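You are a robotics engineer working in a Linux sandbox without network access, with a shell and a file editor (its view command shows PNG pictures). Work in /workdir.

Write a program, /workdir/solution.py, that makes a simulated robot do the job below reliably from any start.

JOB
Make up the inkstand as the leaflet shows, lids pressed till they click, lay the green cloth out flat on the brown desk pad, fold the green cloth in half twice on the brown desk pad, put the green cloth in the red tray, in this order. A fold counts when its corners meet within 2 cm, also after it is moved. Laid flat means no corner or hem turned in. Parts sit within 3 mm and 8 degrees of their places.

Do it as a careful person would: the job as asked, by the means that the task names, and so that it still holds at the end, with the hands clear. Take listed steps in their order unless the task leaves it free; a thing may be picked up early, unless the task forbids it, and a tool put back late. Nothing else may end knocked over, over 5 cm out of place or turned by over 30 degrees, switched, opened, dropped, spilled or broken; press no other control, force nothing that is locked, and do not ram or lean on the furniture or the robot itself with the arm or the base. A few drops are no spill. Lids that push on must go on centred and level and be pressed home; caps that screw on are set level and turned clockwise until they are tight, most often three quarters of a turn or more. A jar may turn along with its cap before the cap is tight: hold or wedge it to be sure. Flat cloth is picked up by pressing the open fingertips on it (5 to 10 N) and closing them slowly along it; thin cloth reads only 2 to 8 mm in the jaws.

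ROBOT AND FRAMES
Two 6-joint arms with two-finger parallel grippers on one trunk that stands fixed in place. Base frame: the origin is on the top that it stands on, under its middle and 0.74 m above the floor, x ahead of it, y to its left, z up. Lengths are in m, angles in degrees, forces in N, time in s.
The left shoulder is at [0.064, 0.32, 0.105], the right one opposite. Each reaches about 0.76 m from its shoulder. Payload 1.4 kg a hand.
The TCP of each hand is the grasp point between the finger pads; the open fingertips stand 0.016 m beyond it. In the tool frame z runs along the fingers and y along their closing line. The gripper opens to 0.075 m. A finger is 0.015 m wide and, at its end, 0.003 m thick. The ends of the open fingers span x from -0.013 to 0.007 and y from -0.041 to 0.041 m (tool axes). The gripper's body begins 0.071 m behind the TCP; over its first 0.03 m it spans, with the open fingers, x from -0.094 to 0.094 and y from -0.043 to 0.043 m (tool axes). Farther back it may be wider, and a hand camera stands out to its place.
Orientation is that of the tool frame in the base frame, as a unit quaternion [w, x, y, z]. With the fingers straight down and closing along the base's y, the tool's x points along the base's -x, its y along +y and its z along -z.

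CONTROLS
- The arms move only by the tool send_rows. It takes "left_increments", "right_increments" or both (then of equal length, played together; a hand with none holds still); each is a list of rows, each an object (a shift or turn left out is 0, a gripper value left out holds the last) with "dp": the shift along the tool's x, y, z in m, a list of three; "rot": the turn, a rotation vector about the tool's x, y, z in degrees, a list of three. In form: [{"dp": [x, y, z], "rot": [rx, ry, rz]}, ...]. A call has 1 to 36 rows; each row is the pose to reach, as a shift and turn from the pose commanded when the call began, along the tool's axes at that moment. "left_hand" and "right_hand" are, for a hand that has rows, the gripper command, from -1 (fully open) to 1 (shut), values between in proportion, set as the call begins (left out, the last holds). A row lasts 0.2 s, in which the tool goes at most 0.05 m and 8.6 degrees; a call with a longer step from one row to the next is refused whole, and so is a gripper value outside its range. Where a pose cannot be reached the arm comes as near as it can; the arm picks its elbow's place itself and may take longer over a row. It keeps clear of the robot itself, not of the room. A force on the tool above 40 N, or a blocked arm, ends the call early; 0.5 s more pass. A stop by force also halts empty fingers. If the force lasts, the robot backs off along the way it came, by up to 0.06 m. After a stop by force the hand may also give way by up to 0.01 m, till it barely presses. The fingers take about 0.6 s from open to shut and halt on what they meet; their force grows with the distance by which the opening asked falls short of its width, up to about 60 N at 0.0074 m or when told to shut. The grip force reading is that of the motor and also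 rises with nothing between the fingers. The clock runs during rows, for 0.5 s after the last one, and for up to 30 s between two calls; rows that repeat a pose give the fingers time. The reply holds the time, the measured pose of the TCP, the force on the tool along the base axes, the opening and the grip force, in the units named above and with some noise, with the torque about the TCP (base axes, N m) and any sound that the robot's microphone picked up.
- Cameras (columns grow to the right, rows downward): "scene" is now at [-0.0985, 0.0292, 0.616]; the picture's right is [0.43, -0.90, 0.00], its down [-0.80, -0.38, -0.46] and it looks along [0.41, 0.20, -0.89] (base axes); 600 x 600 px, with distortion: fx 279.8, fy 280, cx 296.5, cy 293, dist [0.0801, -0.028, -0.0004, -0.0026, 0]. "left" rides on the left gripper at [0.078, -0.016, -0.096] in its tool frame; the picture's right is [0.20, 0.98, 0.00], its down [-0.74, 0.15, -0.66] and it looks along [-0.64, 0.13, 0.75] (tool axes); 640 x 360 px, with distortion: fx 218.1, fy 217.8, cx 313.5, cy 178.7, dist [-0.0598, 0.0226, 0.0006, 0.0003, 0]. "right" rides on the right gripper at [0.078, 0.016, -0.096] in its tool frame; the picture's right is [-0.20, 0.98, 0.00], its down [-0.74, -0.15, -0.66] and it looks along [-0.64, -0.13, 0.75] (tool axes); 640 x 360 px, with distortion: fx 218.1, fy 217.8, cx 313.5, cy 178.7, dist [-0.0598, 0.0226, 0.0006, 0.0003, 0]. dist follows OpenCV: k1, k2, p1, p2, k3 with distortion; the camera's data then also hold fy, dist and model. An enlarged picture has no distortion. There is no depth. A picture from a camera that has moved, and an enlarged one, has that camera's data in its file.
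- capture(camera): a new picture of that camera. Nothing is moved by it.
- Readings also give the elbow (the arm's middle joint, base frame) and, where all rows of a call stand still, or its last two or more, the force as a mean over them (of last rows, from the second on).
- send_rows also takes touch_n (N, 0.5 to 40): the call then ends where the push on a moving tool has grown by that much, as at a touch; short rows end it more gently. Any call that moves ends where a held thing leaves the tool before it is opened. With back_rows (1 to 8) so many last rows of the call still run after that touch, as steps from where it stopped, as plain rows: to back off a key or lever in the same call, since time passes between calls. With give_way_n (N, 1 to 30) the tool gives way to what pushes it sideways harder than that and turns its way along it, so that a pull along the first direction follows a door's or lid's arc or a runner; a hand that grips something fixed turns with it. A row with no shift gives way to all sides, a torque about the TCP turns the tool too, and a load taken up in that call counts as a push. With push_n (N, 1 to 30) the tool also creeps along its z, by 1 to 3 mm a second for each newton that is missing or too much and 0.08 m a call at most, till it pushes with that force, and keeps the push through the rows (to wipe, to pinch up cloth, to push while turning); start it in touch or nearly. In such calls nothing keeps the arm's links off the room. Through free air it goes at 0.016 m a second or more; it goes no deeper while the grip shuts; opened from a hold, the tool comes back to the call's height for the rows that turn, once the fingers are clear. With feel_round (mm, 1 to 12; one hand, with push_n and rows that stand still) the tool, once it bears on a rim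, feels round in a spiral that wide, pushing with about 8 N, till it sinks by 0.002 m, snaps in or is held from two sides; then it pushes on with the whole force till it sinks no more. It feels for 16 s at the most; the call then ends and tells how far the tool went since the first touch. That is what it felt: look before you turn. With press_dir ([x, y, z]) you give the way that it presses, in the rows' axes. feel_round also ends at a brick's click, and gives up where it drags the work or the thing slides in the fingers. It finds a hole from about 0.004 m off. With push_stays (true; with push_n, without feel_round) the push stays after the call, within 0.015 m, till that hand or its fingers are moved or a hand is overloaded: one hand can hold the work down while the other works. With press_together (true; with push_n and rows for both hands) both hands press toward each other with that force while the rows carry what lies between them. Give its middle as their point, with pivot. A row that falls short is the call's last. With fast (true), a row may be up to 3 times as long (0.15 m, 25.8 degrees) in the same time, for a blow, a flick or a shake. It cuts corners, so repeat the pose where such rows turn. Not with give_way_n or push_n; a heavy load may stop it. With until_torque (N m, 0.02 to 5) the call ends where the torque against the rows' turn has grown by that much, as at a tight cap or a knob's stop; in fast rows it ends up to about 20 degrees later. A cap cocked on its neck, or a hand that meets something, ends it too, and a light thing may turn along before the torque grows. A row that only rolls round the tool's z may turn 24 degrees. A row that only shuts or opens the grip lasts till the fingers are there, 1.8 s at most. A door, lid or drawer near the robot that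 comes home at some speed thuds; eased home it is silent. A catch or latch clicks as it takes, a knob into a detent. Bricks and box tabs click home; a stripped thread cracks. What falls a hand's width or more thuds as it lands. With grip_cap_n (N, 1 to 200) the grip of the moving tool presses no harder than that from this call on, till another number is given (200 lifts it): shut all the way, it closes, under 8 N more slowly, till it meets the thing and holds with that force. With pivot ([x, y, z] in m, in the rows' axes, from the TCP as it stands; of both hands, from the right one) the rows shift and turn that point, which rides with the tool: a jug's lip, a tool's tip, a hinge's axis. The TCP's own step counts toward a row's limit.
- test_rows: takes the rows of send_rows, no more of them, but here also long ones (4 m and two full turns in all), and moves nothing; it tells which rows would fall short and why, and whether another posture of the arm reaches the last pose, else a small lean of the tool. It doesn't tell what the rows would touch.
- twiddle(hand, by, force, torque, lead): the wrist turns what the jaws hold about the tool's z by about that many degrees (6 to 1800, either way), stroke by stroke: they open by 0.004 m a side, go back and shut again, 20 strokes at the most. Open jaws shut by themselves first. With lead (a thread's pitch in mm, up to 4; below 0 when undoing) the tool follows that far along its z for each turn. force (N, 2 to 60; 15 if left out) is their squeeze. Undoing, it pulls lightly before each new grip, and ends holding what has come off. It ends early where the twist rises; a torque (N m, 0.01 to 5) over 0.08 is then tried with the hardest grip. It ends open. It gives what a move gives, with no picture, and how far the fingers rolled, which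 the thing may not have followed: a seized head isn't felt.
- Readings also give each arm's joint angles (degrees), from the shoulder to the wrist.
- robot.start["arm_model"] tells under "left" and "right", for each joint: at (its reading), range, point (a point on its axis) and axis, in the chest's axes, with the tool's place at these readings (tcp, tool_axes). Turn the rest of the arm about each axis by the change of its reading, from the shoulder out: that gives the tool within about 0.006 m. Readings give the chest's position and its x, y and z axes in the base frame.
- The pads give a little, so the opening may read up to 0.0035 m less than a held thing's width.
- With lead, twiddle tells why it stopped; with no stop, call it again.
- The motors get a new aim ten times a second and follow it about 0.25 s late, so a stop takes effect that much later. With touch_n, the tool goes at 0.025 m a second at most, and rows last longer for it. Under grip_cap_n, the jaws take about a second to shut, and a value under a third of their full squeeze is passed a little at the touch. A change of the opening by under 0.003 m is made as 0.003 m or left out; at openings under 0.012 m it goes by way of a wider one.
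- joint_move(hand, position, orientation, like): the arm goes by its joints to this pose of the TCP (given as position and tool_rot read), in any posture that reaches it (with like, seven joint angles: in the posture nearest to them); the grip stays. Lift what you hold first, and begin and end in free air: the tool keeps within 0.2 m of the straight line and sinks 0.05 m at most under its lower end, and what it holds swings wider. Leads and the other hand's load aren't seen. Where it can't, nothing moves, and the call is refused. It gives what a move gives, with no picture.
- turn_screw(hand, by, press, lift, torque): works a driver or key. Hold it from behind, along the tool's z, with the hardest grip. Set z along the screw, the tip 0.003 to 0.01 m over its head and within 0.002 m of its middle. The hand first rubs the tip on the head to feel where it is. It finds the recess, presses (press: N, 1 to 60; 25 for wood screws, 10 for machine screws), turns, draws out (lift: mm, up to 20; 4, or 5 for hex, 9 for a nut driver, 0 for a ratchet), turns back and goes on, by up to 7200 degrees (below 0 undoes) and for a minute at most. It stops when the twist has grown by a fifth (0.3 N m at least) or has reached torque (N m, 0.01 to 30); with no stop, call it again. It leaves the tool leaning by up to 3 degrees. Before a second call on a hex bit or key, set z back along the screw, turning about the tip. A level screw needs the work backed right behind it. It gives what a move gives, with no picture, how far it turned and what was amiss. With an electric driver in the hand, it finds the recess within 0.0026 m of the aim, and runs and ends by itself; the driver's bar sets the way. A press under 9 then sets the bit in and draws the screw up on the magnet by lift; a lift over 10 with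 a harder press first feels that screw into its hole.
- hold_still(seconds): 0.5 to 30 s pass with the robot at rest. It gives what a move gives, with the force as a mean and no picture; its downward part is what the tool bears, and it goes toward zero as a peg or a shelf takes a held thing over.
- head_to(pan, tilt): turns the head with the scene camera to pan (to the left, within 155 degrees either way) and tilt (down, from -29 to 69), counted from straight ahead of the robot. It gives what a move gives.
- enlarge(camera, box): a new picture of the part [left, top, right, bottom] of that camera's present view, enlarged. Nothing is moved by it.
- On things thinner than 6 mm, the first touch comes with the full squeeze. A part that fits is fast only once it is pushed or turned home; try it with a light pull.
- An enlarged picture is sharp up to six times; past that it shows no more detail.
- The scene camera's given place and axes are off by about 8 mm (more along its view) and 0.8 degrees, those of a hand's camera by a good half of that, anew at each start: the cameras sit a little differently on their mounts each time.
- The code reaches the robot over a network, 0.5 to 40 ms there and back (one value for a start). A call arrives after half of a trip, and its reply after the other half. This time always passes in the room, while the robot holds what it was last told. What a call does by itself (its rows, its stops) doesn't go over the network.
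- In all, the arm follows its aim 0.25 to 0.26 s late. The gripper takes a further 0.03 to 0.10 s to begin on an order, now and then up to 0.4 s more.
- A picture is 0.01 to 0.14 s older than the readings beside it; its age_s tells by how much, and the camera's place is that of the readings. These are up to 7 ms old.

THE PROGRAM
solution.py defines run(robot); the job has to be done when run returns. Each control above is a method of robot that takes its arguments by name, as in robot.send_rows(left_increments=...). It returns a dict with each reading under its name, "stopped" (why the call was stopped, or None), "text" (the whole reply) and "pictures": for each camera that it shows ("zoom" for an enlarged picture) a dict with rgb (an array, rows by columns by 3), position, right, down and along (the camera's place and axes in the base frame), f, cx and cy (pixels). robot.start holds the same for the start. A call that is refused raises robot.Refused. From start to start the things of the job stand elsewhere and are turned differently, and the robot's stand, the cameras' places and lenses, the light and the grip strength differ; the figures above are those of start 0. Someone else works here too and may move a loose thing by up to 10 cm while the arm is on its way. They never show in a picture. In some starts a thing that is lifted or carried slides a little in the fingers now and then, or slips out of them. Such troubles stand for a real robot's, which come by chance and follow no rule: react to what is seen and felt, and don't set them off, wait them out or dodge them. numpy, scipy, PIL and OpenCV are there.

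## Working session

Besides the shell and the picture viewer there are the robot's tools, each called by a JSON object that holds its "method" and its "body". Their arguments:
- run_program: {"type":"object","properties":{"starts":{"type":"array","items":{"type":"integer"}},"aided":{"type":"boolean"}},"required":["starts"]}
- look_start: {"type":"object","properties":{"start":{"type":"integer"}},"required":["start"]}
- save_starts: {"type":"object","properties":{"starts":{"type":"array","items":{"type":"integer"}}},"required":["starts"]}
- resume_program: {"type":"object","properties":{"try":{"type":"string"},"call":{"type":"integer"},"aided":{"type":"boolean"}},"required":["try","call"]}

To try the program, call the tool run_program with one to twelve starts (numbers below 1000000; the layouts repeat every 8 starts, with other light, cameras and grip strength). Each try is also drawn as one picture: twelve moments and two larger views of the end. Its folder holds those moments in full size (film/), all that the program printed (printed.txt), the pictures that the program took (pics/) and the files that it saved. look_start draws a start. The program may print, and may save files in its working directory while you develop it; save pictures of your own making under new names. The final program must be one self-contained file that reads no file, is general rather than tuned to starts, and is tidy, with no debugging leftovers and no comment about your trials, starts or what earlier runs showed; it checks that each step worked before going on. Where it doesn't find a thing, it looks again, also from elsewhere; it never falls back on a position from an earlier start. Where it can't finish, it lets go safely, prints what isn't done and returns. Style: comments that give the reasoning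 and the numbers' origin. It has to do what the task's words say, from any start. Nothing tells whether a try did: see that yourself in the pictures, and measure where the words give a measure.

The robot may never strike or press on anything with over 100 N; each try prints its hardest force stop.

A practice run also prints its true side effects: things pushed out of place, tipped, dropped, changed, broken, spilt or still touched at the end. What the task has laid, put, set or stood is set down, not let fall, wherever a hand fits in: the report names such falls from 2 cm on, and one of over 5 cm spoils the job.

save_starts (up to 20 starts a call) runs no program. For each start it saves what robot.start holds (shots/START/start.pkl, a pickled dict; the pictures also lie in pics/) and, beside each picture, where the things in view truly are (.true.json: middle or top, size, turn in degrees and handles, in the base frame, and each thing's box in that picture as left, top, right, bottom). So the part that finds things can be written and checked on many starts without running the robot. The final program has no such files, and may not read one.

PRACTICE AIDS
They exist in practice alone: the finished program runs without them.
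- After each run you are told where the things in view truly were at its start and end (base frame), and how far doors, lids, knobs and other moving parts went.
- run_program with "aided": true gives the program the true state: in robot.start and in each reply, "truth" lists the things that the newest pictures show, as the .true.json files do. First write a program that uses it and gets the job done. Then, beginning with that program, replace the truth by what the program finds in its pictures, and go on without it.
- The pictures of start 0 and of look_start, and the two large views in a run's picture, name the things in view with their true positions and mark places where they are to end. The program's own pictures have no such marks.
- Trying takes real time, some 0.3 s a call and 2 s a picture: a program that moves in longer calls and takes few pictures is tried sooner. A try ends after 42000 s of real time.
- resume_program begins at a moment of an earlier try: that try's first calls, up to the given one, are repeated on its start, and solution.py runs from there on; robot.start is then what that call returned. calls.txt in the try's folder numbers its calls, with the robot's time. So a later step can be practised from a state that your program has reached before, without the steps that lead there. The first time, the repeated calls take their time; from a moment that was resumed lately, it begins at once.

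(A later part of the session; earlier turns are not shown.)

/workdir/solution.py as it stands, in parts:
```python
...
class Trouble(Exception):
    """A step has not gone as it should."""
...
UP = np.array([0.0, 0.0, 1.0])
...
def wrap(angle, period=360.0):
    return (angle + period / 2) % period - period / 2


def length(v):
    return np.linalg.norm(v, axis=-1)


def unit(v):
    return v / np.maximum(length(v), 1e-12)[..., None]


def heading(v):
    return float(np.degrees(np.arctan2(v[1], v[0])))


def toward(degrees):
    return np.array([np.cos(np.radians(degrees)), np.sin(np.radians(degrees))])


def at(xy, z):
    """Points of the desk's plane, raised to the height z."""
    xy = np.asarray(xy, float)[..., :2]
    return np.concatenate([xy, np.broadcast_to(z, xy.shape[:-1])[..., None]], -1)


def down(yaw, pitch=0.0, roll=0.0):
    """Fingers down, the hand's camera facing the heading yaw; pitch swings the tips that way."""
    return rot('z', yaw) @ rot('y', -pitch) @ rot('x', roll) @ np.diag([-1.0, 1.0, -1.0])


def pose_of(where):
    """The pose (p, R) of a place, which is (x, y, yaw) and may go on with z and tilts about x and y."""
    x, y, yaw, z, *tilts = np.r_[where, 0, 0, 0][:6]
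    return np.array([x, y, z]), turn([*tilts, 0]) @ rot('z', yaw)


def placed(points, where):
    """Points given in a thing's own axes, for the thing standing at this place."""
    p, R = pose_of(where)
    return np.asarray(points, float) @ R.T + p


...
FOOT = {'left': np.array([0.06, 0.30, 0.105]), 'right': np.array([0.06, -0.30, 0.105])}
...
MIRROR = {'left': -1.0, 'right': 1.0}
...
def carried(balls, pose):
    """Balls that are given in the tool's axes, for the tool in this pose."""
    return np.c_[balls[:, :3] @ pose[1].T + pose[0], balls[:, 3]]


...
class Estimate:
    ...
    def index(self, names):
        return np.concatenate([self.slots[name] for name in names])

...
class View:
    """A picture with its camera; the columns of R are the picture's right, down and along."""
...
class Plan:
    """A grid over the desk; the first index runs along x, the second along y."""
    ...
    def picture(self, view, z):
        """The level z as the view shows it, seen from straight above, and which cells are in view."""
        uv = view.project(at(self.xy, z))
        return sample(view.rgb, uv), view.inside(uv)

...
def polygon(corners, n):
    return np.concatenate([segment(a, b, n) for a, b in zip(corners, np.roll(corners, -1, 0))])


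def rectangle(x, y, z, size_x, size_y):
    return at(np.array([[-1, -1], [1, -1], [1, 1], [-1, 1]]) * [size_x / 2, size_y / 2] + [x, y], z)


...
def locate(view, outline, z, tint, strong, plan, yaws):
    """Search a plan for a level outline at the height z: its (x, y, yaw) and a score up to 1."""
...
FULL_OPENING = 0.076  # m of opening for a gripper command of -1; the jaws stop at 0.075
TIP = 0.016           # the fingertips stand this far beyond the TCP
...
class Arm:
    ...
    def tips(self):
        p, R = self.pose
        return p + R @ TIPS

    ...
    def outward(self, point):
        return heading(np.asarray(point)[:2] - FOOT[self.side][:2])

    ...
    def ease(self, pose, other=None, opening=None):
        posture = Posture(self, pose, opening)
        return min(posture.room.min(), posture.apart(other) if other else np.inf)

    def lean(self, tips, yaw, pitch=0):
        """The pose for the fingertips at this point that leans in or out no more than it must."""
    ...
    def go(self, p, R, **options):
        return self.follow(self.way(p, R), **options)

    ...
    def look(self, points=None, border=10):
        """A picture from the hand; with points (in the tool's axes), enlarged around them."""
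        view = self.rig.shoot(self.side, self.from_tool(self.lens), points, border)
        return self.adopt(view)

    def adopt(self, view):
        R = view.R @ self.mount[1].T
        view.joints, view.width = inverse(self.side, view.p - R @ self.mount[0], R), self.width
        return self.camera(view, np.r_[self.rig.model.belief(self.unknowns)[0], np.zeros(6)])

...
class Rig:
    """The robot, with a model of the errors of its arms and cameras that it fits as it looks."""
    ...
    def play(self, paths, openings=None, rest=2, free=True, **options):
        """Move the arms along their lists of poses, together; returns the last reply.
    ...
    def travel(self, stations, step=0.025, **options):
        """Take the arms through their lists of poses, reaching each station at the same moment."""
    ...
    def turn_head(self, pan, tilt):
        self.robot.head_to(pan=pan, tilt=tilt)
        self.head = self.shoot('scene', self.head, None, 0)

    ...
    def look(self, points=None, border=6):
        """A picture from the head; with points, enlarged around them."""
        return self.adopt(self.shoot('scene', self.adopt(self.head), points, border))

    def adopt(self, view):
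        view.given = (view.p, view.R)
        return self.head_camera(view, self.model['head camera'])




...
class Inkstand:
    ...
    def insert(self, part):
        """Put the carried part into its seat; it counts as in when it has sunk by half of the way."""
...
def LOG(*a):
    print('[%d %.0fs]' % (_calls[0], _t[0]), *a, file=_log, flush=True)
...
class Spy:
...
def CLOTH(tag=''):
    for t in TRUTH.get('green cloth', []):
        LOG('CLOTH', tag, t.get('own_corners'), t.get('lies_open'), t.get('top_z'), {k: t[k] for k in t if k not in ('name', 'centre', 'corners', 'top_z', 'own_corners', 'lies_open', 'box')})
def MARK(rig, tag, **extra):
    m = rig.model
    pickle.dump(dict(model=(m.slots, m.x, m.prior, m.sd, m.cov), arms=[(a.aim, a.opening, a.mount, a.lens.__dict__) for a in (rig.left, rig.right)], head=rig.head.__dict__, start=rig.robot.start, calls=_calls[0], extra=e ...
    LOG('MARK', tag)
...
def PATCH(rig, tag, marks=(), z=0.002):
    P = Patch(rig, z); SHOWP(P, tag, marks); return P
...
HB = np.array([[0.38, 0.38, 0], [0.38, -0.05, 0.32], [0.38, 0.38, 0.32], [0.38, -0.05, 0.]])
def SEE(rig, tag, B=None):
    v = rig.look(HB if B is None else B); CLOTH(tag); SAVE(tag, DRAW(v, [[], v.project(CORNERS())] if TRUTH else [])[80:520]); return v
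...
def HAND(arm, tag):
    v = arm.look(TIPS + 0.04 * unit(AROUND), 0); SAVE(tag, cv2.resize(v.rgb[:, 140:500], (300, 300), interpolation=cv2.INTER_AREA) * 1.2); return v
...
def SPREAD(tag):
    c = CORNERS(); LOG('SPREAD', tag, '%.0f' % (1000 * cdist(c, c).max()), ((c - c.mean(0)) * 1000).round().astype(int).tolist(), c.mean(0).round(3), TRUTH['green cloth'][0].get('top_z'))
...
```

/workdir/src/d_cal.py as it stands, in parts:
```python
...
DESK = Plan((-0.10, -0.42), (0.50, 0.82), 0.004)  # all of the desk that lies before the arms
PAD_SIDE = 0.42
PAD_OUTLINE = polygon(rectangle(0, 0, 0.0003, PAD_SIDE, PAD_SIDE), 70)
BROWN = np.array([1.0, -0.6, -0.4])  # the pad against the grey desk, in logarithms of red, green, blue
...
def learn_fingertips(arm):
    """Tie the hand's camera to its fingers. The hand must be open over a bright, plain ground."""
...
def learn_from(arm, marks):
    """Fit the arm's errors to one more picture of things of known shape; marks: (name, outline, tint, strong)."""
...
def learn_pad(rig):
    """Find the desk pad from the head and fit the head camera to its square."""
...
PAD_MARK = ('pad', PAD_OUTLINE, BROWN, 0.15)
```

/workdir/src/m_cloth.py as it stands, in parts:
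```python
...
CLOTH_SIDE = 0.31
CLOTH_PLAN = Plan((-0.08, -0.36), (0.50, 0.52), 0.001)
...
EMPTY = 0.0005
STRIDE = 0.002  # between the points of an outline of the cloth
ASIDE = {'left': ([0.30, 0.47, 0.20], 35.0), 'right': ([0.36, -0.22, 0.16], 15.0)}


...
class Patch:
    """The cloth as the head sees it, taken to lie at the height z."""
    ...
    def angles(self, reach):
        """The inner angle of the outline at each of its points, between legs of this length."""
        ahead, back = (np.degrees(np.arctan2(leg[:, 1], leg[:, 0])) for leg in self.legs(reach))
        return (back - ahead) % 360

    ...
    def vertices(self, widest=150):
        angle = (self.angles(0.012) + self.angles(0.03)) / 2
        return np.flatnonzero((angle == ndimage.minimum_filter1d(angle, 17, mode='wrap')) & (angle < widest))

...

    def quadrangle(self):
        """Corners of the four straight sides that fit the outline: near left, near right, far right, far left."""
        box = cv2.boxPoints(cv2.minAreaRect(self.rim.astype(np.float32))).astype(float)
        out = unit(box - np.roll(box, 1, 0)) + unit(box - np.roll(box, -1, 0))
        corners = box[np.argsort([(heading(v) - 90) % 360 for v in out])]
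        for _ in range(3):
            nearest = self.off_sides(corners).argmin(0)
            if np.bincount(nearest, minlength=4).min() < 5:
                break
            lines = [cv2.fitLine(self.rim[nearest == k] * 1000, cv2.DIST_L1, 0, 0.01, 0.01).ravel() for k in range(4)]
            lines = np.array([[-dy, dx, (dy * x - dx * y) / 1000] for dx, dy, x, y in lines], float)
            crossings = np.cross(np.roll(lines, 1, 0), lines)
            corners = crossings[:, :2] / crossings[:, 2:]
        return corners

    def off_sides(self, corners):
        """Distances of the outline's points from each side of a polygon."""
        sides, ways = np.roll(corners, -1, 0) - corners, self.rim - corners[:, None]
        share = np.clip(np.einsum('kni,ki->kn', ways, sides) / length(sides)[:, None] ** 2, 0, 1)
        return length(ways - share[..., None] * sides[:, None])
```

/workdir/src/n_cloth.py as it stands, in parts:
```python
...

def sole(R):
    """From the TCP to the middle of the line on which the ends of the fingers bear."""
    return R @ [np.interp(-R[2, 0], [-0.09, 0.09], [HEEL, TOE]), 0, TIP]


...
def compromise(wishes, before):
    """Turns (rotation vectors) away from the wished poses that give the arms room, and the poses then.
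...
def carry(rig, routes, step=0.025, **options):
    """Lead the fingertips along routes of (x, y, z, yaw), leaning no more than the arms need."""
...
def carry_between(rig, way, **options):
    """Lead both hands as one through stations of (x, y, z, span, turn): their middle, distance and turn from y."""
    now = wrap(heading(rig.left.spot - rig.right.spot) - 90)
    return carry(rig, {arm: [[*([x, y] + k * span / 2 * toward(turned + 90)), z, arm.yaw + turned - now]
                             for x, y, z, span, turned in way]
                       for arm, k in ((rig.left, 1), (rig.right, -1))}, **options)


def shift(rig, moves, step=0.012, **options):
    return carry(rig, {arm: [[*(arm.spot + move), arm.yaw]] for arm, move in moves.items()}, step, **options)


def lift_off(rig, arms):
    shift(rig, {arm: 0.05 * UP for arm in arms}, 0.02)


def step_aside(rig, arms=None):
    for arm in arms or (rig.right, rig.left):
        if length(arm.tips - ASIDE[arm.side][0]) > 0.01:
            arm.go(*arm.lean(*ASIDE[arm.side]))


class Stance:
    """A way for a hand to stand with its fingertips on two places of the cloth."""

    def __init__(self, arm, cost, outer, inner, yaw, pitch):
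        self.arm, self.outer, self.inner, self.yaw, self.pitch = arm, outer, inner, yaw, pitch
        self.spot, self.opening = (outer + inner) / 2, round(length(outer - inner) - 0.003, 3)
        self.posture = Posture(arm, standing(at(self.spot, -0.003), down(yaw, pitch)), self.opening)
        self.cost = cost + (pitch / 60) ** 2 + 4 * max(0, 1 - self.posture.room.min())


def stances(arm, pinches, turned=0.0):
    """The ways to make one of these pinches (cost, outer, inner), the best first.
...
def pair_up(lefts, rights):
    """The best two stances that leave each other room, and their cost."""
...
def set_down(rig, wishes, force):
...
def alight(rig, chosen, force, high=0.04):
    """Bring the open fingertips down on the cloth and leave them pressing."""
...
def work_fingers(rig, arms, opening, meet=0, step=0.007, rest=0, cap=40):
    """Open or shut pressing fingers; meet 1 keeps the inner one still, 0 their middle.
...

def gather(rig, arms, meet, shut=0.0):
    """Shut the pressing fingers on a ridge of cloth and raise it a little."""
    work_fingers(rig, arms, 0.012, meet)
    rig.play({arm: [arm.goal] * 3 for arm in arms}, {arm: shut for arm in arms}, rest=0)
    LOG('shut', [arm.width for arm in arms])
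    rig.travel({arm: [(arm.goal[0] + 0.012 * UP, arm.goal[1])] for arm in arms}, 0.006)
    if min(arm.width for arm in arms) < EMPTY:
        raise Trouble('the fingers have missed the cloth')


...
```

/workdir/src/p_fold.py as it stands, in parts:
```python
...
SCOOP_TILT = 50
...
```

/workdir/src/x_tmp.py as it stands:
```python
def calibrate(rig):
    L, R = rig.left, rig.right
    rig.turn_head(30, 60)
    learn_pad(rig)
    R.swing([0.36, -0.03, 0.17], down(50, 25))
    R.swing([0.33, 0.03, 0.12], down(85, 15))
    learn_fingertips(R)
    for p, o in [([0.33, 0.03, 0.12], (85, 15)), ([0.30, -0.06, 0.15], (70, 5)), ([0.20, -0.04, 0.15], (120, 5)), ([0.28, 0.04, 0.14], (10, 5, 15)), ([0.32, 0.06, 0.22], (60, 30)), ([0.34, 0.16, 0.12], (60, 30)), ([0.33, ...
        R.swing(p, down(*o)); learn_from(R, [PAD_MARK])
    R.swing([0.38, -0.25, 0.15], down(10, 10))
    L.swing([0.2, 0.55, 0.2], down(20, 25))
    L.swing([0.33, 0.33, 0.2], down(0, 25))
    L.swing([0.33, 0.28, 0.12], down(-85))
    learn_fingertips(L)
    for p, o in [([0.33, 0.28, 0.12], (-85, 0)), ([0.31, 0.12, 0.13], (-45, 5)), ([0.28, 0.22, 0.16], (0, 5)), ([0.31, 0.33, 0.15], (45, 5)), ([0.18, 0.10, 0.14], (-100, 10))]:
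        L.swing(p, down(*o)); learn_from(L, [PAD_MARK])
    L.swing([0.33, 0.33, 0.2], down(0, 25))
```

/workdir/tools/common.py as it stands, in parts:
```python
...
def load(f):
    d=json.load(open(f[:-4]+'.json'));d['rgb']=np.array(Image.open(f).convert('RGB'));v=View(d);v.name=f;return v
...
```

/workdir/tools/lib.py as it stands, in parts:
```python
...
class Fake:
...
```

```bash
cd /workdir && sed -n '/^def main/,$p' runs/059_start0/solution.py | head -20; mv src/x_tmp.py src/old_x_tmp.txt
python3 - <<'E'
s = open('/workdir/src/d_cal.py').read()
s += '''
TRAY_OUTLINE = polygon(rectangle(0, 0, 0, 0.218, 0.218), 40)  # as much of its red floor as the rim leaves in view
TRAY_RIM = np.c_[polygon(rectangle(0, 0, 0.012, 0.233, 0.233), 18)[:, 0], np.full(72, 0.010)]
# Poses (x, y from the pad's middle, z, yaw, pitch, roll) that show a hand the pad's edges with all joints turned.
PAD_VIEWS = {'left': [(0.13, 0.06, 0.13, -85, 0, 0), (-0.02, -0.11, 0.15, -100, 10, 0), (0.11, -0.09, 0.14, -45, 5, 0),
                      (0.16, 0.04, 0.09, 0, 0, -45), (0.11, 0.09, 0.16, 30, 0, 0)],
             'right': [(0.13, -0.18, 0.12, 85, 15, 0), (0.0, -0.25, 0.15, 120, 5, 0), (0.13, -0.26, 0.10, 140, 0, -15),
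                       (0.12, -0.15, 0.22, 60, 30, 0), (0.14, -0.05, 0.12, 60, 30, 0), (0.15, -0.13, 0.09, 0, 0, 45),
                       (0.08, -0.17, 0.14, 10, 5, 15)]}
ASIDE = {'left': ([0.31, 0.44, 0.20], 25.0), 'right': ([0.36, -0.25, 0.16], 10.0)}  # out of the head's sight of the pad


def find_tray(rig):
    """The place of the red tray, whose rim the hands keep clear of from then on."""
    for pan in (None, 0, -30):
        if pan is not None:
            rig.turn_head(pan, GAZE[1])
        where, score = locate(rig.look(), TRAY_OUTLINE, 0.013, np.array([0.6, -1.0, 0.4]), 0.3, DESK, np.arange(-45, 45, 2.0))
        LOG('tray', where, score, TRUTH.get('red tray', [{}])[0].get('centre'))
        if score > 0.3:
            break
    else:
        raise Trouble('the red tray is not to be found')
    if pan is not None:
        rig.turn_head(*GAZE)
    rig.obstacles['tray'] = carried(TRAY_RIM, pose_of(where))
    return where


def find_brink(rig):
    """The x of the desk's front edge, where its bright rim gives way to the floor."""
    pad = rig.model['pad']
    plan = Plan(pad[:2] + [PAD_SIDE / 2 + 0.01, -0.17], pad[:2] + [PAD_SIDE / 2 + 0.10, 0.15], 0.0005)
    light = np.median(plan.picture(rig.look(at(plan.xy, 0.0)), 0.0)[0][..., 0], axis=1) ** 2
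    return plan.xy[ndimage.gaussian_filter1d(light, 2, order=1).argmin(), 0, 0]


def step_aside(rig, arms=None):
    for arm in arms or (rig.right, rig.left):
        if length(arm.tips - ASIDE[arm.side][0]) > 0.01:
            arm.go(*arm.lean(*ASIDE[arm.side]))


def calibrate_arm(arm, heap):
    """Show the hand its fingertips over bare spots of the pad, and then the pad from many sides."""
    pad = arm.rig.model['pad']
    spots = [placed([x, -MIRROR[arm.side] * y, 0.035], pad) for y in (0.11, 0.15, 0.05) for x in (0.14, 0.07, 0.0)]
    for spot in sorted(spots, key=lambda spot: -min(length(heap.rim - spot[:2]).min(), 0.08))[:3]:
        arm.go(*arm.lean(spot, arm.outward(spot)))
        if learn_fingertips(arm):
            break
        LOG('no fingertips')
    else:
        raise Trouble('the %s camera does not see its fingers' % arm.side)
    used = 0
    for x, y, z, *angles in PAD_VIEWS[arm.side]:
        pose = (placed([x, y, z], pad), down(*angles))
        if arm.ease(pose) > 0.2:
            arm.go(*pose)
            used += learn_from(arm, [PAD_MARK])
        else: LOG('skip view', x, y, z, arm.ease(pose))
    step_aside(arm.rig, [arm])
    if used < 3:
        raise Trouble('the %s camera does not see the pad' % arm.side)


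def calibrate(rig):
    """The readings are off by up to 2 cm and 6 degrees; the pad's square serves to find out by how much."""
    for pan in (0, 15, -15):
        rig.turn_head(GAZE[0] + pan, GAZE[1])
        if learn_pad(rig):
            break
    else:
        raise Trouble('the desk pad is not to be found')
    find_tray(rig)
    heap = Patch(rig)
    rig.obstacles['heap'] = np.array([[*heap.middle, 0.0, 0.09]])
    for arm in (rig.right, rig.left):
        calibrate_arm(arm, heap)
    del rig.obstacles['heap']
'''
s = s.replace("PAD_SIDE = 0.42\n", "GAZE = (30, 60)  # pan and tilt of the head that show it\nPAD_SIDE = 0.42\n")
open('/workdir/src/d_cal.py', 'w').write(s)

s = open('/workdir/src/m_cloth.py').read()
s = s.replace("ASIDE = {'left': ([0.30, 0.47, 0.20], 35.0), 'right': ([0.36, -0.22, 0.16], 15.0)}\n", "")
s = s.replace('''    def quadrangle(self):''', '''    def lobes(self):
        """The points of the outline that stick out farthest within 4 cm either way."""
        far = length(self.rim - self.middle)
        return np.flatnonzero(far == ndimage.maximum_filter1d(far, 41, mode='wrap'))

    def far_edge(self, width):
        """The right and left ends of a straight edge of this width that faces away from the robot, if there is one."""
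        found, corners = [], self.vertices(130)
        for i in corners:
            for j in corners:
                edge, way = self.rim[j] - self.rim[i], (j - i) % len(self.rim) * STRIDE
                if abs(length(edge) - width) < 0.035 and way < 1.12 * length(edge) and abs(heading(edge) - 90) < 45:
                    found.append((abs(length(edge) - width), i, j))
        return self.rim[list(min(found)[1:])] if found else None

    def quadrangle(self):''')
open('/workdir/src/m_cloth.py', 'w').write(s)

s = open('/workdir/src/n_cloth.py').read()
a = s.index('def step_aside'); b = s.index('class Stance')
s = s[:a] + s[b:]
s = s[:s.index('def gather(')] + '''def gather(rig, arms, meet):
    """Shut the pressing fingers on a ridge of cloth and raise it a little."""
    work_fingers(rig, arms, 0.012, meet, 0.01)
    work_fingers(rig, arms, 0.0, meet, 0.02, 2)
    rig.travel({arm: [(arm.goal[0] + 0.015 * UP, arm.goal[1])] for arm in arms}, 0.006)
    LOG('gathered', [arm.width for arm in arms])
    check_hold(arms)


def check_hold(arms):
    if min(arm.width for arm in arms) < EMPTY:
        raise Trouble('a hand does not hold the cloth')


def let_go(rig, arms, opening=0.04):
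    rig.play({arm: [arm.goal] * 3 for arm in arms}, {arm: opening for arm in arms}, rest=0)
    lift_off(rig, arms)


def slide(rig, spots, pivot, goal, angle):
    """Press the right and left hands on two spots of the cloth and draw it over the desk.

    Its point pivot comes to the goal while it turns by the angle.
    """
    arms = (rig.right, rig.left)
    for arm, spot in zip(arms, spots):
        arm.yaw, arm.tilt, arm.opening = arm.outward(spot) - angle / 2, (0, 0), 0.004
    set_down(rig, {arm: (at(spot, 0.04), down(arm.yaw)) for arm, spot in zip(arms, spots)}, 4)
    places = np.linspace([*pivot, 0], [*goal, angle], 2 + int(abs(angle) / 12))[1:]
    carry(rig, {arm: [[*placed(at(spot - pivot, arm.spot[2]), where), arm.yaw + where[2]] for where in places]
                for arm, spot in zip(arms, spots)}, 0.008)
    lift_off(rig, arms)


def scoop(rig, sides):
    """Take the cloth by its faces where it juts over the desk's edge; sides gives each hand's y of its edge.

    The lower finger dives past the edge, reaches 22 mm under all layers, and rises with them.
    """
    for arm in sides:
        arm.yaw, arm.tilt, arm.opening = 0.0, (0, MIRROR[arm.side] * SCOOP_TILT), FULL_OPENING
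    wishes = {arm: (np.array([rig.brink + 0.02, y, 0.02]), down(0, *arm.tilt)) for arm, y in sides.items()}
    stations = {}
    for (arm, y), (_, R) in zip(sides.items(), compromise(wishes, np.zeros(6))[1]):
        arm.inner = -np.sign(R[2, 1])
        toe, slant = R @ [0.007, arm.inner * FULL_OPENING / 2, TIP], min(0, R[0, 2] / R[2, 2])
        stations[arm] = [([rig.brink + x + slant * min(z, 0), y + MIRROR[arm.side] * inward, z] - toe, R) for x, inward, z in
                         [(0.012, -0.018, 0.015), (0.008, -0.012, -0.022), (0.005, 0.022, -0.03), (0.003, 0.022, 0.004)]]
        arm.go(*stations[arm].pop(0), opening=FULL_OPENING)
    rig.travel(stations, 0.008)
    work_fingers(rig, list(sides), 0.0, 1, 0.016, 1, 20)
    for arm in sides: HAND(arm, 'scoop')
    LOG('scoop', [arm.width for arm in sides])
    check_hold(sides)


def slip_out(rig):
    """Let go of scooped cloth; the lower fingers leave sideways, so that their pulls cancel."""
    arms, apart = (rig.right, rig.left), unit(rig.left.spot - rig.right.spot)
    work_fingers(rig, arms, 0.02, 1, 0.02, 1)
    shift(rig, {arm: 0.003 * UP - MIRROR[arm.side] * 0.035 * apart for arm in arms})
    lift_off(rig, arms)


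def put_down(rig):
    """After a mishap, lay whatever the hands still hold on the pad."""
    arms = (rig.right, rig.left)
    holding = [arm for arm in arms if arm.opening == 0 and arm.width > EMPTY]
    for arm in arms:
        if arm not in holding:
            arm.move(arm.goal[0] + max(0, 0.05 - arm.tips[2]) * UP, opening=max(arm.opening, 0.03))
            step_aside(rig, [arm])
    if holding:
        move = rig.model['pad'][:2] + [0.05, -0.04] - np.mean([arm.spot[:2] for arm in holding], 0)
        try:
            carry(rig, {arm: [[*(arm.spot[:2] + move), z, arm.yaw] for z in (max(arm.spot[2], 0.15), 0.02)] for arm in holding})
        except Trouble:
            pass
        let_go(rig, holding)
'''
s = s.replace("def sole(R):", "SCOOP_TILT = 50  # degrees from upright, as far as the hand's body allows\n\n\ndef sole(R):")
open('/workdir/src/n_cloth.py', 'w').write(s)

open('/workdir/src/p_fold.py', 'w').write('''

# ------------------------------------------- spreading, folding and stowing

HALF = CLOTH_SIDE / 2


def inspect(rig):
    step_aside(rig)
    return PATCH(rig, 'p')


def lane(rig):
    """The y along which the spread cloth keeps clear of the things on either side of the pad."""
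    return rig.model['pad'][1] - 0.015


def pad_front(rig):
    return rig.model['pad'][0] + PAD_SIDE / 2


def take_far_edge(rig, width, y):
    """Slide the cloth until its far edge juts over the desk's, and scoop up both ends of that edge."""
    for _ in range(4):
        patch = inspect(rig)
        ends = patch.far_edge(width)
        LOG('ends', None if ends is None else ends.ravel())
        if ends is None:
            raise Trouble('the cloth shows no straight edge')
        if ends[:, 0].min() > rig.brink + 0.005:
            break
        way = heading(ends[1] - ends[0])
        spots = ends + np.outer([1, -1], toward(way)) * 0.022 + 0.05 * toward(way + 90)
        slide(rig, spots, ends.mean(0), [rig.brink + 0.022, y], 90 - way)
    else:
        raise Trouble('the cloth does not slide')
    across = CLOTH_PLAN.xy[patch.mask & (np.abs(CLOTH_PLAN.xy[..., 0] - rig.brink + 0.005) < 0.003), 1]
    scoop(rig, {rig.right: across.min(), rig.left: across.max()})
    return length(rig.left.spot - rig.right.spot)


def tauten(rig, place, least, most):
    """Lift the cloth and draw the hands apart until it pulls; returns the span at which it is just taut."""
    left, right = rig.left, rig.right
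    middle, turned = (left.spot + right.spot) / 2, wrap(heading(left.spot - right.spot) - 90)
    carry_between(rig, [(*middle[:2], 0.12, length(left.spot - right.spot), turned), (*place, least, 0)])
    for span in np.arange(least, most, 0.015):
        carry_between(rig, [(*place, span, 0)])
        pull = (right.force[1] - left.force[1]) / 2
        LOG('   tauten %.3f %.1f' % (span, pull))
        check_hold((left, right))
        if pull > 4:
            return span - pull / 400
    return span


def pull_open(rig, patch):
    """Pinch two neighbouring corners, hang the cloth over the desk's edge and drag it in, which smooths its far half."""
    def pinches(i):
        inward = unit(patch.inward(i) + unit(patch.middle - patch.rim[i]))
        for askew in (0, -15, 15):
            way = toward(heading(inward) + askew)
            yield (askew / 30) ** 2, patch.rim[i] + 0.002 * way, patch.rim[i] + 0.047 * way

    lobes, options = patch.lobes(), []
    for i, j in zip(lobes, np.roll(lobes, -1)):
        turned = wrap(90 - heading(patch.rim[i] - patch.rim[j]))
        if abs(turned) < 125:
            cost, chosen = pair_up(stances(rig.left, pinches(i), turned / 2), stances(rig.right, pinches(j), turned / 2))
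            options.append((cost + patch.angles(0.03)[[i, j]].sum() / 30, chosen))
            LOG('option', patch.rim[i], patch.rim[j], cost, options[-1][0])
    alight(rig, min(options, key=lambda option: option[0], default=(0, ()))[1], 7, 0.07)
    gather(rig, (rig.right, rig.left), 0)
    span = tauten(rig, (rig.brink - 0.06, lane(rig), 0.32), 0.17, 0.30); SEE(rig, 'taut')
    way = [(0.035, 0.28), (0.04, 0.12), (-0.04, 0.04), (-0.19, 0.04), (-0.23, 0.10), (-0.25, 0.02)]
    carry_between(rig, [(rig.brink + x, lane(rig), z, span, 0) for x, z in way])
    let_go(rig, (rig.right, rig.left))


def hang_out(rig):
    """Lift the cloth by its far corners until the near ones fall open, and lay it down outward."""
    span, y = take_far_edge(rig, CLOTH_SIDE, lane(rig)), lane(rig)
    near = FOOT['left'][0] + 0.15  # no nearer can the left hand be held that high
    carry_between(rig, [(x, y, z, span, 0) for x, z in [(rig.brink - 0.02, 0.15), (near + 0.1, 0.335), (near, 0.335)]])
    rig.robot.hold_still(seconds=1.5); SEE(rig, 'hang', HB - [0.15, 0, 0])
    far = near + CLOTH_SIDE - 0.025
    carry_between(rig, [(x, y, z, span, 0) for x, z in [(near, 0.30), (near + 0.07, 0.265), (far, 0.03), (far, 0.006)]], step=0.015)
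    check_hold((rig.right, rig.left))
    slip_out(rig)
    slide(rig, np.array([[near + 0.10, y - 0.12], [near + 0.10, y + 0.12]]), [far + 0.012, y], [pad_front(rig), y], 0)


def is_oblong(patch, along_x, along_y, slack):
    """Whether the outline has four straight sides of these lengths that run out into its corners."""
    q = patch.quadrangle()
    off = length(q - np.roll(q, -1, 0)) - [along_y, along_x] * 2
    blunt, ragged = cdist(q, patch.rim).min(1), patch.off_sides(q).min(0).max()
    LOG('oblong off', (off * 1000).round(), 'blunt', (blunt * 1000).round(), 'ragged %.0f' % (ragged * 1000), 'skew %.1f' % wrap(heading(q[0] + q[3] - q[1] - q[2]) - heading(q[2] + q[3] - q[0] - q[1]) - 90), q.mean(0))
    return np.abs(off).max() < 1.5 * slack and max(blunt.max(), ragged) < slack


def spread_out(rig):
    for _ in range(4):
        patch = inspect(rig); MARK(rig, 'spread%d' % _calls[0])
        try:
            if is_oblong(patch, CLOTH_SIDE, CLOTH_SIDE, 0.009):
                return patch
            if patch.far_edge(CLOTH_SIDE) is None:
                pull_open(rig, patch)
            else:
                hang_out(rig)
        except Trouble as trouble:
            LOG('TROUBLE', trouble)
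            put_down(rig)
    raise Trouble('the cloth does not come to lie flat')


def fold(rig, width, y):
    """Fold the cloth, which reaches 0.31 m along x, in half.

    Hung over the desk's edge and dragged in, its free half comes to lie smooth; the held edge is then
    brought out again to where the free one is seen, so the fingers let go just as they took hold.
    """
    span, front = take_far_edge(rig, width, y), pad_front(rig) - 0.01
    middle = (rig.left.spot + rig.right.spot) / 2
    held = PATCH(rig, 'held', z=middle[2])
    lead = np.mean([held.rim[np.abs(held.rim[:, 1] - middle[1] - k * (span / 2 - 0.02)) < 0.008, 0].max() for k in (1, -1)]) - middle[0]
    LOG('lead', lead, middle)
    way = [(rig.brink, 0.05), (rig.brink - 0.03, 0.20), (rig.brink + 0.012, 0.31), (rig.brink + 0.03, 0.29), (rig.brink + 0.02, 0.25)]
    carry_between(rig, [(x, y, z, span, 0) for x, z in way])
    carry_between(rig, [(front - back, y, z, span, 0) for back, z in [(0.058, 0.25), (0.14, 0.16), (0.11, 0.06)]], step=0.015)
    check_hold((rig.right, rig.left))
    ends = PATCH(rig, 'half').far_edge(width)
    LOG('half', None if ends is None else ends.ravel())
    if ends is None:
        raise Trouble('the lower half does not lie smooth')
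    turned = heading(ends[1] - ends[0]) - 90
    goal = ends.mean(0) - (lead + 0.003) * toward(turned)
    carry_between(rig, [(*(goal - back * toward(turned)), z, span, turned) for back, z in [(0.03, 0.018), (0, 0.008)]], step=0.01)
    rig.look(); CLOTH('down')
    slip_out(rig)
    patch = inspect(rig)
    is_oblong(patch, HALF, width, 0.012)
    return patch


def turn_strip(rig, patch):
    """Give the folded cloth a quarter turn on the pad."""
    q = patch.quadrangle()
    middle, way = q.mean(0), heading(q[0] + q[3] - q[1] - q[2])
    spots = middle + np.outer([-0.11, 0.11], toward(way))
    slide(rig, spots, middle, [rig.brink - 0.18, lane(rig) - 0.03], 180 - way)


def stow(rig, y):
    """Carry the folded cloth to the tray by its open edge, so that its corners stay clamped together."""
    span = take_far_edge(rig, HALF, y)
    carry_between(rig, [(rig.brink - 0.04, y, 0.19, span, 0)])
    tray = find_tray(rig)
    way = [(-0.085, 0.19), (-0.085, 0.145), (-0.03, 0.11), (0.06, 0.018)]
    carry_between(rig, [(*placed([x, 0, z], tray), span, tray[2]) for x, z in way], step=0.015)
    check_hold((rig.right, rig.left))
    slip_out(rig)
    return inspect(rig)
''')
E
cat > src/exp.py <<'E'
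def main(robot):
    rig = Rig(Spy(robot)); L, R = rig.left, rig.right
    calibrate(rig); rig.brink = find_brink(rig); find_tray(rig); LOG('pad', rig.model['pad'], rig.brink); MARK(rig, 'cal')
    spread_out(rig); MARK(rig, 'flat')
    patch = fold(rig, CLOTH_SIDE, lane(rig)); MARK(rig, 'fold1')
    turn_strip(rig, patch)
    fold(rig, HALF, lane(rig) - 0.05); SPREAD('fold2'); MARK(rig, 'fold2')
    stow(rig, lane(rig) - 0.05); SPREAD('end')
E
cp src/exp.py src/exp_cloth.txt; tools/b.sh
cat > /tmp/t6.py <<'E'
import sys; sys.path.insert(0, '/workdir/tools')
from lib import *
import lib
lib.LOG = print
for s in range(8):
    st = pickle.load(open('/workdir/shots/%d/start.pkl' % s, 'rb')); rig = Rig(Fake(st)); v = View(st['pictures']['scene'])
    rig.look = lambda *a: rig.adopt(v)
    T = json.load(open(glob.glob('/workdir/shots/%d/pics/*scene.true.json' % s)[0])); T = T['things'] if isinstance(T, dict) else T
    find_tray(rig); print('   ', [(t['centre'], t.get('yaw')) for t in T if t['name'] == 'red tray'], rig.left.tips, rig.right.tips)
    rig.obstacles['heap'] = np.array([[0.195, 0.215, 0, 0.09]])
    if s < 2:
      for a in (rig.right, rig.left):
        print([round(a.ease((placed(v[:3], [0.2, 0.215, 0]), down(*v[3:]))), 1) for v in PAD_VIEWS[a.side]], a.ease(a.lean(*ASIDE[a.side])))
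E
python3 /tmp/t6.py
```

```text
def main(robot):
    rig, _ = RESUME(robot, '/workdir/runs/041_start0/mark_strip.pkl'); L, R = rig.left, rig.right
    P = PATCH(rig, 'strip'); q = P.quadrangle(); phi = heading(q[3] - q[2]) - 90
    way = np.linspace([*q.mean(0), phi], [0.25, 0.125, 80], 7)
    slide(rig, {a: [w[:2] + k * 0.125 * toward(w[2] + 90) for w in way] for a, k in ((L, 1), (R, -1))})
    step_aside(rig); P = PATCH(rig, 'turned'); MARK(rig, 'turned')
tray [ 0.228 -0.132 -1.   ] 0.846124529838562 None
    [([0.235, -0.137, 0.011], 90.0)] [0.0825 0.6424 0.1158] [ 0.395  -0.2977  0.115 ]
[1.9, 1.1, 3.5, 2.0, 1.8, 6.2, 2.2] 1.0036884299600644
[1.4, 1.6, 1.5, 2.0, 0.6] 1.1201534868317573
tray [ 0.276 -0.164  5.   ] 0.8425841331481934 None
    [([0.264, -0.156, 0.011], 95.0)] [0.0826 0.6427 0.116 ] [ 0.3951 -0.298   0.1146]
[1.9, 1.1, 3.5, 2.0, 1.8, 6.8, 2.2] 1.0036884299600644
[1.4, 1.6, 1.5, 2.0, 0.6] 1.1201534868317573
tray [  0.28   -0.112 -21.   ] 0.8377081751823425 None
    [([0.275, -0.128, 0.011], 69.0)] [0.0821 0.6424 0.1139] [ 0.394  -0.2982  0.1148]
tray [ 0.232 -0.128 -7.   ] 0.7555000185966492 None
    [([0.245, -0.132, 0.011], 84.0)] [0.1396 0.5576 0.1191] [ 0.3943 -0.2977  0.1175]
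tray [ 0.288 -0.12   7.   ] 0.8122010231018066 None
    [([0.287, -0.12, 0.011], 97.0)] [0.0824 0.642  0.1159] [ 0.3936 -0.2974  0.1146]
tray [ 0.248 -0.136 -7.   ] 0.6133376359939575 None
    [([0.273, -0.152, 0.011], 83.0)] [0.1557 0.5396 0.1174] [ 0.3944 -0.2981  0.1149]
tray [  0.268  -0.148 -17.   ] 0.7921484708786011 None
    [([0.269, -0.143, 0.011], 74.0)] [0.1828 0.6258 0.0999] [ 0.3938 -0.298   0.1154]
tray [ 0.296 -0.156  1.   ] 0.8252390623092651 None
    [([0.303, -0.144, 0.011], 93.0)] [0.083  0.6423 0.1096] [ 0.3952 -0.2977  0.1099]
```

{"method": "run_program", "body": {"starts": [0,2,5,6], "aided": true}}

```text
start 0: the program ran to its end; ended at 52 s after 46 calls; force stops 0; side effects: ink pen0 is still touched; picture: runs/065_start0/film.png
truly, at the start (base frame, m): inkstand base middle [0.11, 0.538, 0.015], turned 94.0 degrees; inkwell middle [0.278, 0.631, 0.027], turned 97.0 degrees; pen socket middle [0.375, 0.525, 0.022], turned 92.0 degrees; desk pen middle [0.355, 0.474, 0.066], turned 92.0 degrees; inkwell middle [0.35, 0.634, 0.027], turned 88.0 degrees; pen socket middle [0.259, 0.522, 0.022], turned 92.0 degrees; desk pen middle [0.283, 0.471, 0.066], turned 92.0 degrees; sand shaker middle [0.317, 0.524, 0.028], turned 92.0 degrees; inkwell lid middle [0.351, 0.574, 0.015], turned 92.0 degrees; inkwell lid middle [0.279, 0.571, 0.015], turned 92.0 degrees; green cloth middle [0.185, 0.217, 0.025], its own corners [[0.276, 0.157, 0.006], [0.256, 0.236, 0.001], [0.128, 0.3, 0.001], [0.152, 0.144, 0.001]], 18% lying open; brown desk pad top [0.2, 0.215, 0.0], turned 90.0 degrees; red tray inside top [0.235, -0.137, 0.005], turned 90.0 degrees; inkstand leaflet middle [-0.139, 0.569, 0.133], turned 78.0 degrees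; red tray middle [0.235, -0.137, 0.011], turned 90.0 degrees; inkstand parts tray middle [0.316, 0.558, 0.019], turned 92.0 degrees
truly, at the end (base frame, m): inkstand base middle [0.106, 0.539, 0.015], turned 91.0 degrees; inkwell middle [0.267, 0.371, 0.026], turned 150.0 degrees; pen socket middle [0.364, 0.43, 0.022], turned 146.0 degrees; desk pen middle [0.371, 0.393, 0.066], turned 141.0 degrees; inkwell middle [0.287, 0.46, 0.027], turned 140.0 degrees; pen socket middle [0.298, 0.33, 0.022], turned 146.0 degrees; desk pen middle [0.334, 0.335, 0.066], turned 155.0 degrees; sand shaker middle [0.325, 0.381, 0.027], turned 170.0 degrees; inkwell lid middle [0.343, 0.405, 0.014], turned -172.0 degrees; inkwell lid middle [0.311, 0.358, 0.014], turned 149.0 degrees; green cloth middle [0.185, 0.217, 0.025], its own corners [[0.276, 0.157, 0.006], [0.256, 0.236, 0.001], [0.128, 0.3, 0.001], [0.152, 0.144, 0.001]], 18% lying open; brown desk pad top [0.2, 0.215, 0.0], turned 90.0 degrees; red tray inside top [0.235, -0.137, 0.005], turned 90.0 degrees; inkstand parts tray middle [0.282, 0.415, 0.019], turned 146.0 degrees; red tray middle [0.235, -0.137, 0.011], turned 90.0 degrees

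start 2: the program ran to its end; ended at 41 s after 35 calls; force stops 1, the hardest at 46 N; side effects: none; picture: runs/065_start2/film.png
truly, at the start (base frame, m): inkstand base middle [0.108, 0.549, 0.015], turned 91.0 degrees; inkwell middle [0.267, 0.623, 0.027], turned 97.0 degrees; pen socket middle [0.364, 0.516, 0.022], turned 92.0 degrees; desk pen middle [0.344, 0.465, 0.066], turned 92.0 degrees; inkwell middle [0.339, 0.625, 0.027], turned 88.0 degrees; pen socket middle [0.249, 0.513, 0.022], turned 92.0 degrees; desk pen middle [0.272, 0.463, 0.066], turned 92.0 degrees; sand shaker middle [0.307, 0.515, 0.028], turned 92.0 degrees; inkwell lid middle [0.341, 0.565, 0.015], turned 92.0 degrees; inkwell lid middle [0.269, 0.563, 0.015], turned 92.0 degrees; green cloth middle [0.185, 0.217, 0.025], its own corners [[0.276, 0.157, 0.006], [0.256, 0.236, 0.001], [0.128, 0.3, 0.001], [0.152, 0.144, 0.001]], 18% lying open; brown desk pad top [0.2, 0.215, 0.0], turned 90.0 degrees; red tray inside top [0.275, -0.128, 0.005], turned 69.0 degrees; red tray middle [0.275, -0.128, 0.011], turned 69.0 degrees; inkstand leaflet middle [-0.145, 0.495, 0.133], turned 89.0 degrees; inkstand parts tray middle [0.306, 0.549, 0.019], turned 92.0 degrees
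truly, at the end (base frame, m): inkstand base middle [0.108, 0.549, 0.015], turned 91.0 degrees; inkwell middle [0.331, 0.486, 0.027], turned 102.0 degrees; desk pen middle [0.425, 0.334, 0.066], turned 98.0 degrees; inkwell middle [0.403, 0.494, 0.027], turned 93.0 degrees; pen socket middle [0.323, 0.375, 0.022], turned 97.0 degrees; desk pen middle [0.351, 0.324, 0.066], turned 97.0 degrees; sand shaker middle [0.38, 0.382, 0.028], turned 97.0 degrees; inkwell lid middle [0.41, 0.435, 0.015], turned 97.0 degrees; inkwell lid middle [0.338, 0.427, 0.015], turned 97.0 degrees; green cloth middle [0.185, 0.217, 0.025], its own corners [[0.276, 0.157, 0.006], [0.256, 0.236, 0.001], [0.128, 0.3, 0.001], [0.152, 0.144, 0.001]], 18% lying open; brown desk pad top [0.2, 0.215, 0.0], turned 90.0 degrees; red tray inside top [0.275, -0.128, 0.005], turned 69.0 degrees; inkstand parts tray middle [0.376, 0.416, 0.019], turned 97.0 degrees; red tray middle [0.275, -0.128, 0.011], turned 69.0 degrees

start 5: the program ran to its end; ended at 71 s after 63 calls; force stops 0; side effects: none; picture: runs/065_start5/film.png
truly, at the start (base frame, m): inkstand base middle [0.112, 0.537, 0.015], turned 93.0 degrees; inkwell middle [0.264, 0.61, 0.027], turned 95.0 degrees; pen socket middle [0.358, 0.501, 0.022], turned 90.0 degrees; desk pen middle [0.336, 0.45, 0.066], turned 90.0 degrees; inkwell middle [0.336, 0.61, 0.027], turned 86.0 degrees; pen socket middle [0.242, 0.501, 0.022], turned 90.0 degrees; desk pen middle [0.264, 0.45, 0.066], turned 90.0 degrees; sand shaker middle [0.3, 0.501, 0.028], turned 90.0 degrees; inkwell lid middle [0.336, 0.55, 0.015], turned 90.0 degrees; inkwell lid middle [0.264, 0.55, 0.015], turned 90.0 degrees; green cloth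 middle [0.185, 0.217, 0.025], its own corners [[0.276, 0.157, 0.006], [0.256, 0.236, 0.001], [0.128, 0.3, 0.001], [0.152, 0.144, 0.001]], 18% lying open; brown desk pad top [0.2, 0.215, 0.0], turned 90.0 degrees; red tray inside top [0.273, -0.152, 0.005], turned 83.0 degrees; inkstand parts tray middle [0.3, 0.535, 0.019], turned 90.0 degrees; red tray middle [0.273, -0.152, 0.011], turned 83.0 degrees; inkstand leaflet middle [-0.114, 0.584, 0.133], turned 88.0 degrees
truly, at the end (base frame, m): inkstand base middle [0.112, 0.537, 0.015], turned 93.0 degrees; inkwell middle [0.26, 0.418, 0.027], turned 102.0 degrees; pen socket middle [0.367, 0.321, 0.022], turned 97.0 degrees; desk pen middle [0.348, 0.265, 0.066], turned 94.0 degrees; inkwell middle [0.331, 0.427, 0.027], turned 94.0 degrees; pen socket middle [0.252, 0.309, 0.022], turned 97.0 degrees; desk pen middle [0.282, 0.254, 0.066], turned 96.0 degrees; sand shaker middle [0.271, 0.287, 0.017], turned 95.0 degrees; inkwell lid middle [0.34, 0.366, 0.015], turned 97.0 degrees; inkwell lid middle [0.268, 0.358, 0.015], turned 96.0 degrees; green cloth middle [0.183, 0.214, 0.024], its own corners [[0.273, 0.151, 0.006], [0.237, 0.22, 0.002], [0.129, 0.299, 0.001], [0.148, 0.143, 0.001]], 18% lying open; brown desk pad top [0.2, 0.215, 0.0], turned 90.0 degrees; red tray inside top [0.273, -0.152, 0.005], turned 83.0 degrees; red tray middle [0.273, -0.152, 0.011], turned 83.0 degrees; inkstand parts tray middle [0.306, 0.344, 0.019], turned 96.0 degrees

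start 6: the program ran to its end; ended at 36 s after 29 calls; force stops 1, the hardest at 41 N; side effects: ink pen0 is still touched; picture: runs/065_start6/film.png
truly, at the start (base frame, m): inkstand base middle [0.123, 0.567, 0.015], turned 90.0 degrees; inkwell middle [0.281, 0.623, 0.027], turned 93.0 degrees; pen socket middle [0.371, 0.512, 0.022], turned 88.0 degrees; desk pen middle [0.348, 0.461, 0.066], turned 88.0 degrees; inkwell middle [0.353, 0.621, 0.027], turned 84.0 degrees; pen socket middle [0.256, 0.515, 0.022], turned 88.0 degrees; desk pen middle [0.276, 0.463, 0.066], turned 88.0 degrees; sand shaker middle [0.314, 0.513, 0.028], turned 88.0 degrees; inkwell lid middle [0.351, 0.561, 0.015], turned 88.0 degrees; inkwell lid middle [0.279, 0.563, 0.015], turned 88.0 degrees; green cloth middle [0.185, 0.217, 0.025], its own corners [[0.276, 0.157, 0.006], [0.256, 0.236, 0.001], [0.128, 0.3, 0.001], [0.152, 0.144, 0.001]], 18% lying open; brown desk pad top [0.2, 0.215, 0.0], turned 90.0 degrees; red tray inside top [0.269, -0.143, 0.005], turned 74.0 degrees; inkstand parts tray middle [0.315, 0.547, 0.019], turned 88.0 degrees; red tray middle [0.269, -0.143, 0.011], turned 74.0 degrees; inkstand leaflet middle [-0.158, 0.525, 0.133], turned 80.0 degrees
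truly, at the end (base frame, m): inkstand base middle [0.123, 0.567, 0.015], turned 90.0 degrees; inkwell middle [0.339, 0.456, 0.027], turned 88.0 degrees; pen socket middle [0.418, 0.336, 0.022], turned 83.0 degrees; desk pen middle [0.39, 0.283, 0.066], turned 87.0 degrees; inkwell middle [0.41, 0.447, 0.027], turned 79.0 degrees; pen socket middle [0.304, 0.35, 0.022], turned 83.0 degrees; desk pen middle [0.319, 0.295, 0.066], turned 83.0 degrees; sand shaker middle [0.361, 0.343, 0.028], turned 83.0 degrees; inkwell lid middle [0.403, 0.387, 0.015], turned 83.0 degrees; inkwell lid middle [0.331, 0.396, 0.015], turned 83.0 degrees; green cloth middle [0.185, 0.217, 0.025], its own corners [[0.276, 0.157, 0.006], [0.256, 0.236, 0.001], [0.128, 0.3, 0.001], [0.152, 0.144, 0.001]], 18% lying open; brown desk pad top [0.2, 0.215, 0.0], turned 90.0 degrees; red tray inside top [0.269, -0.143, 0.005], turned 74.0 degrees; inkstand parts tray middle [0.365, 0.376, 0.019], turned 83.0 degrees; red tray middle [0.269, -0.143, 0.011], turned 74.0 degrees
```

```bash
cd /workdir; for s in 0 2 5 6; do echo == $s; grep -v "fit [0-9]" runs/065_start$s/log.txt | cut -c1-230 | tail -45; done
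```

```text
== 0
[5 1s] tray [ 0.228 -0.136 -1.   ] 0.8514760732650757 [0.235, -0.137, 0.011]
[34 40s] no fingertips
[40 46s] no fingertips
[46 52s] no fingertips
[46 52s] FAILED Trouble('the left camera does not see its fingers') [('main', 2107), ('calibrate', 1032), ('calibrate_arm', 1007)]
== 2
[5 1s] tray [  0.276  -0.116 -21.   ] 0.8429239392280579 [0.275, -0.128, 0.011]
[13 11s] no fingertips
[35 41s]    >> send_rows ['stopped in row 13 (left hand): the force on the tool passed its limit at 46 N (the readings are from after the stop); the commanded pose is now the measured one']
[35 41s] FAILED Trouble('stopped in row 13 (left hand): the force on the tool passed its limit at 46 N (the readings are from after the stop); the commanded pose is now the measured one') [('main', 2107), ('calibrate', 1032), ('ca
== 5
[5 1s] tray [ 0.268 -0.144 -7.   ] 0.8375276327133179 [0.273, -0.152, 0.011]
[47 59s] tray [ 0.268 -0.148 -7.   ] 0.8250815868377686 [0.273, -0.152, 0.011]
[47 59s] pad [ 0.1989  0.219  -0.0432] 0.4453847789967997
[47 59s] MARK cal
[49 59s] CLOTH 14 p area 0.26 [[0.273, 0.151, 0.006], [0.237, 0.22, 0.002], [0.129, 0.299, 0.001], [0.148, 0.143, 0.001]] 0.18 0.092 {}
[49 59s] MARK spread49
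[49 59s] oblong off [   2.  -72. -104. -310.] blunt [ 9. 96.  0.  9.] ragged 57 skew -29.4 [0.205  0.2629]
[49 59s] option [0.1333 0.1528] [0.2768 0.1589] inf inf
[49 59s] option [0.2497 0.4156] [0.1277 0.3011] inf inf
[49 59s] option [0.1277 0.3011] [0.1333 0.1528] inf inf
[49 59s] TROUBLE the hands cannot get at the cloth
[53 62s] CLOTH 15 p area 0.26 [[0.273, 0.151, 0.006], [0.237, 0.22, 0.002], [0.129, 0.299, 0.001], [0.148, 0.143, 0.001]] 0.18 0.092 {}
[53 62s] MARK spread53
[53 62s] oblong off [   6.  -75. -108. -301.] blunt [ 9. 97.  2.  4.] ragged 54 skew -30.2 [0.2087 0.2623]
[53 62s] option [0.1323 0.1539] [0.2753 0.1578] inf inf
[53 62s] option [0.2502 0.4154] [0.1276 0.301 ] inf inf
[53 62s] option [0.1276 0.301 ] [0.1323 0.1539] inf inf
[53 62s] TROUBLE the hands cannot get at the cloth
[57 65s] CLOTH 16 p area 0.26 [[0.273, 0.151, 0.006], [0.237, 0.22, 0.002], [0.129, 0.299, 0.001], [0.148, 0.143, 0.001]] 0.18 0.092 {}
[57 65s] MARK spread57
[57 65s] oblong off [  -1.  -80. -117. -292.] blunt [10. 92.  2.  1.] ragged 52 skew -28.3 [0.2083 0.2595]
[57 65s] option [0.1323 0.1532] [0.2773 0.1596] inf inf
[57 65s] option [0.2501 0.4155] [0.1274 0.3009] inf inf
[57 65s] option [0.1274 0.3009] [0.1323 0.1532] inf inf
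[57 65s] TROUBLE the hands cannot get at the cloth
[61 68s] CLOTH 17 p area 0.27 [[0.273, 0.151, 0.006], [0.237, 0.22, 0.002], [0.129, 0.299, 0.001], [0.148, 0.143, 0.001]] 0.18 0.092 {}
[61 68s] MARK spread61
[61 68s] oblong off [  -8. -150. -179. -150.] blunt [ 1. 39.  2. 19.] ragged 63 skew -0.6 [0.2257 0.2509]
[61 68s] option [0.1312 0.1542] [0.2764 0.1585] inf inf
[61 68s] option [0.247  0.4205] [0.1276 0.3011] inf inf
[61 68s] option [0.1276 0.3011] [0.1312 0.1542] inf inf
[61 68s] TROUBLE the hands cannot get at the cloth
[63 71s] FAILED Trouble('the cloth does not come to lie flat') [('main', 2108), ('spread_out', 1956)]
== 6
[5 1s] tray [  0.26   -0.144 -17.   ] 0.8253523111343384 [0.269, -0.143, 0.011]
[29 36s]    >> send_rows ['stopped in row 13 (left hand): the force on the tool passed its limit at 41 N (the readings are from after the stop); the commanded pose is now the measured one']
[29 36s] FAILED Trouble('stopped in row 13 (left hand): the force on the tool passed its limit at 41 N (the readings are from after the stop); the commanded pose is now the measured one') [('main', 2107), ('calibrate', 1032), ('ca
```

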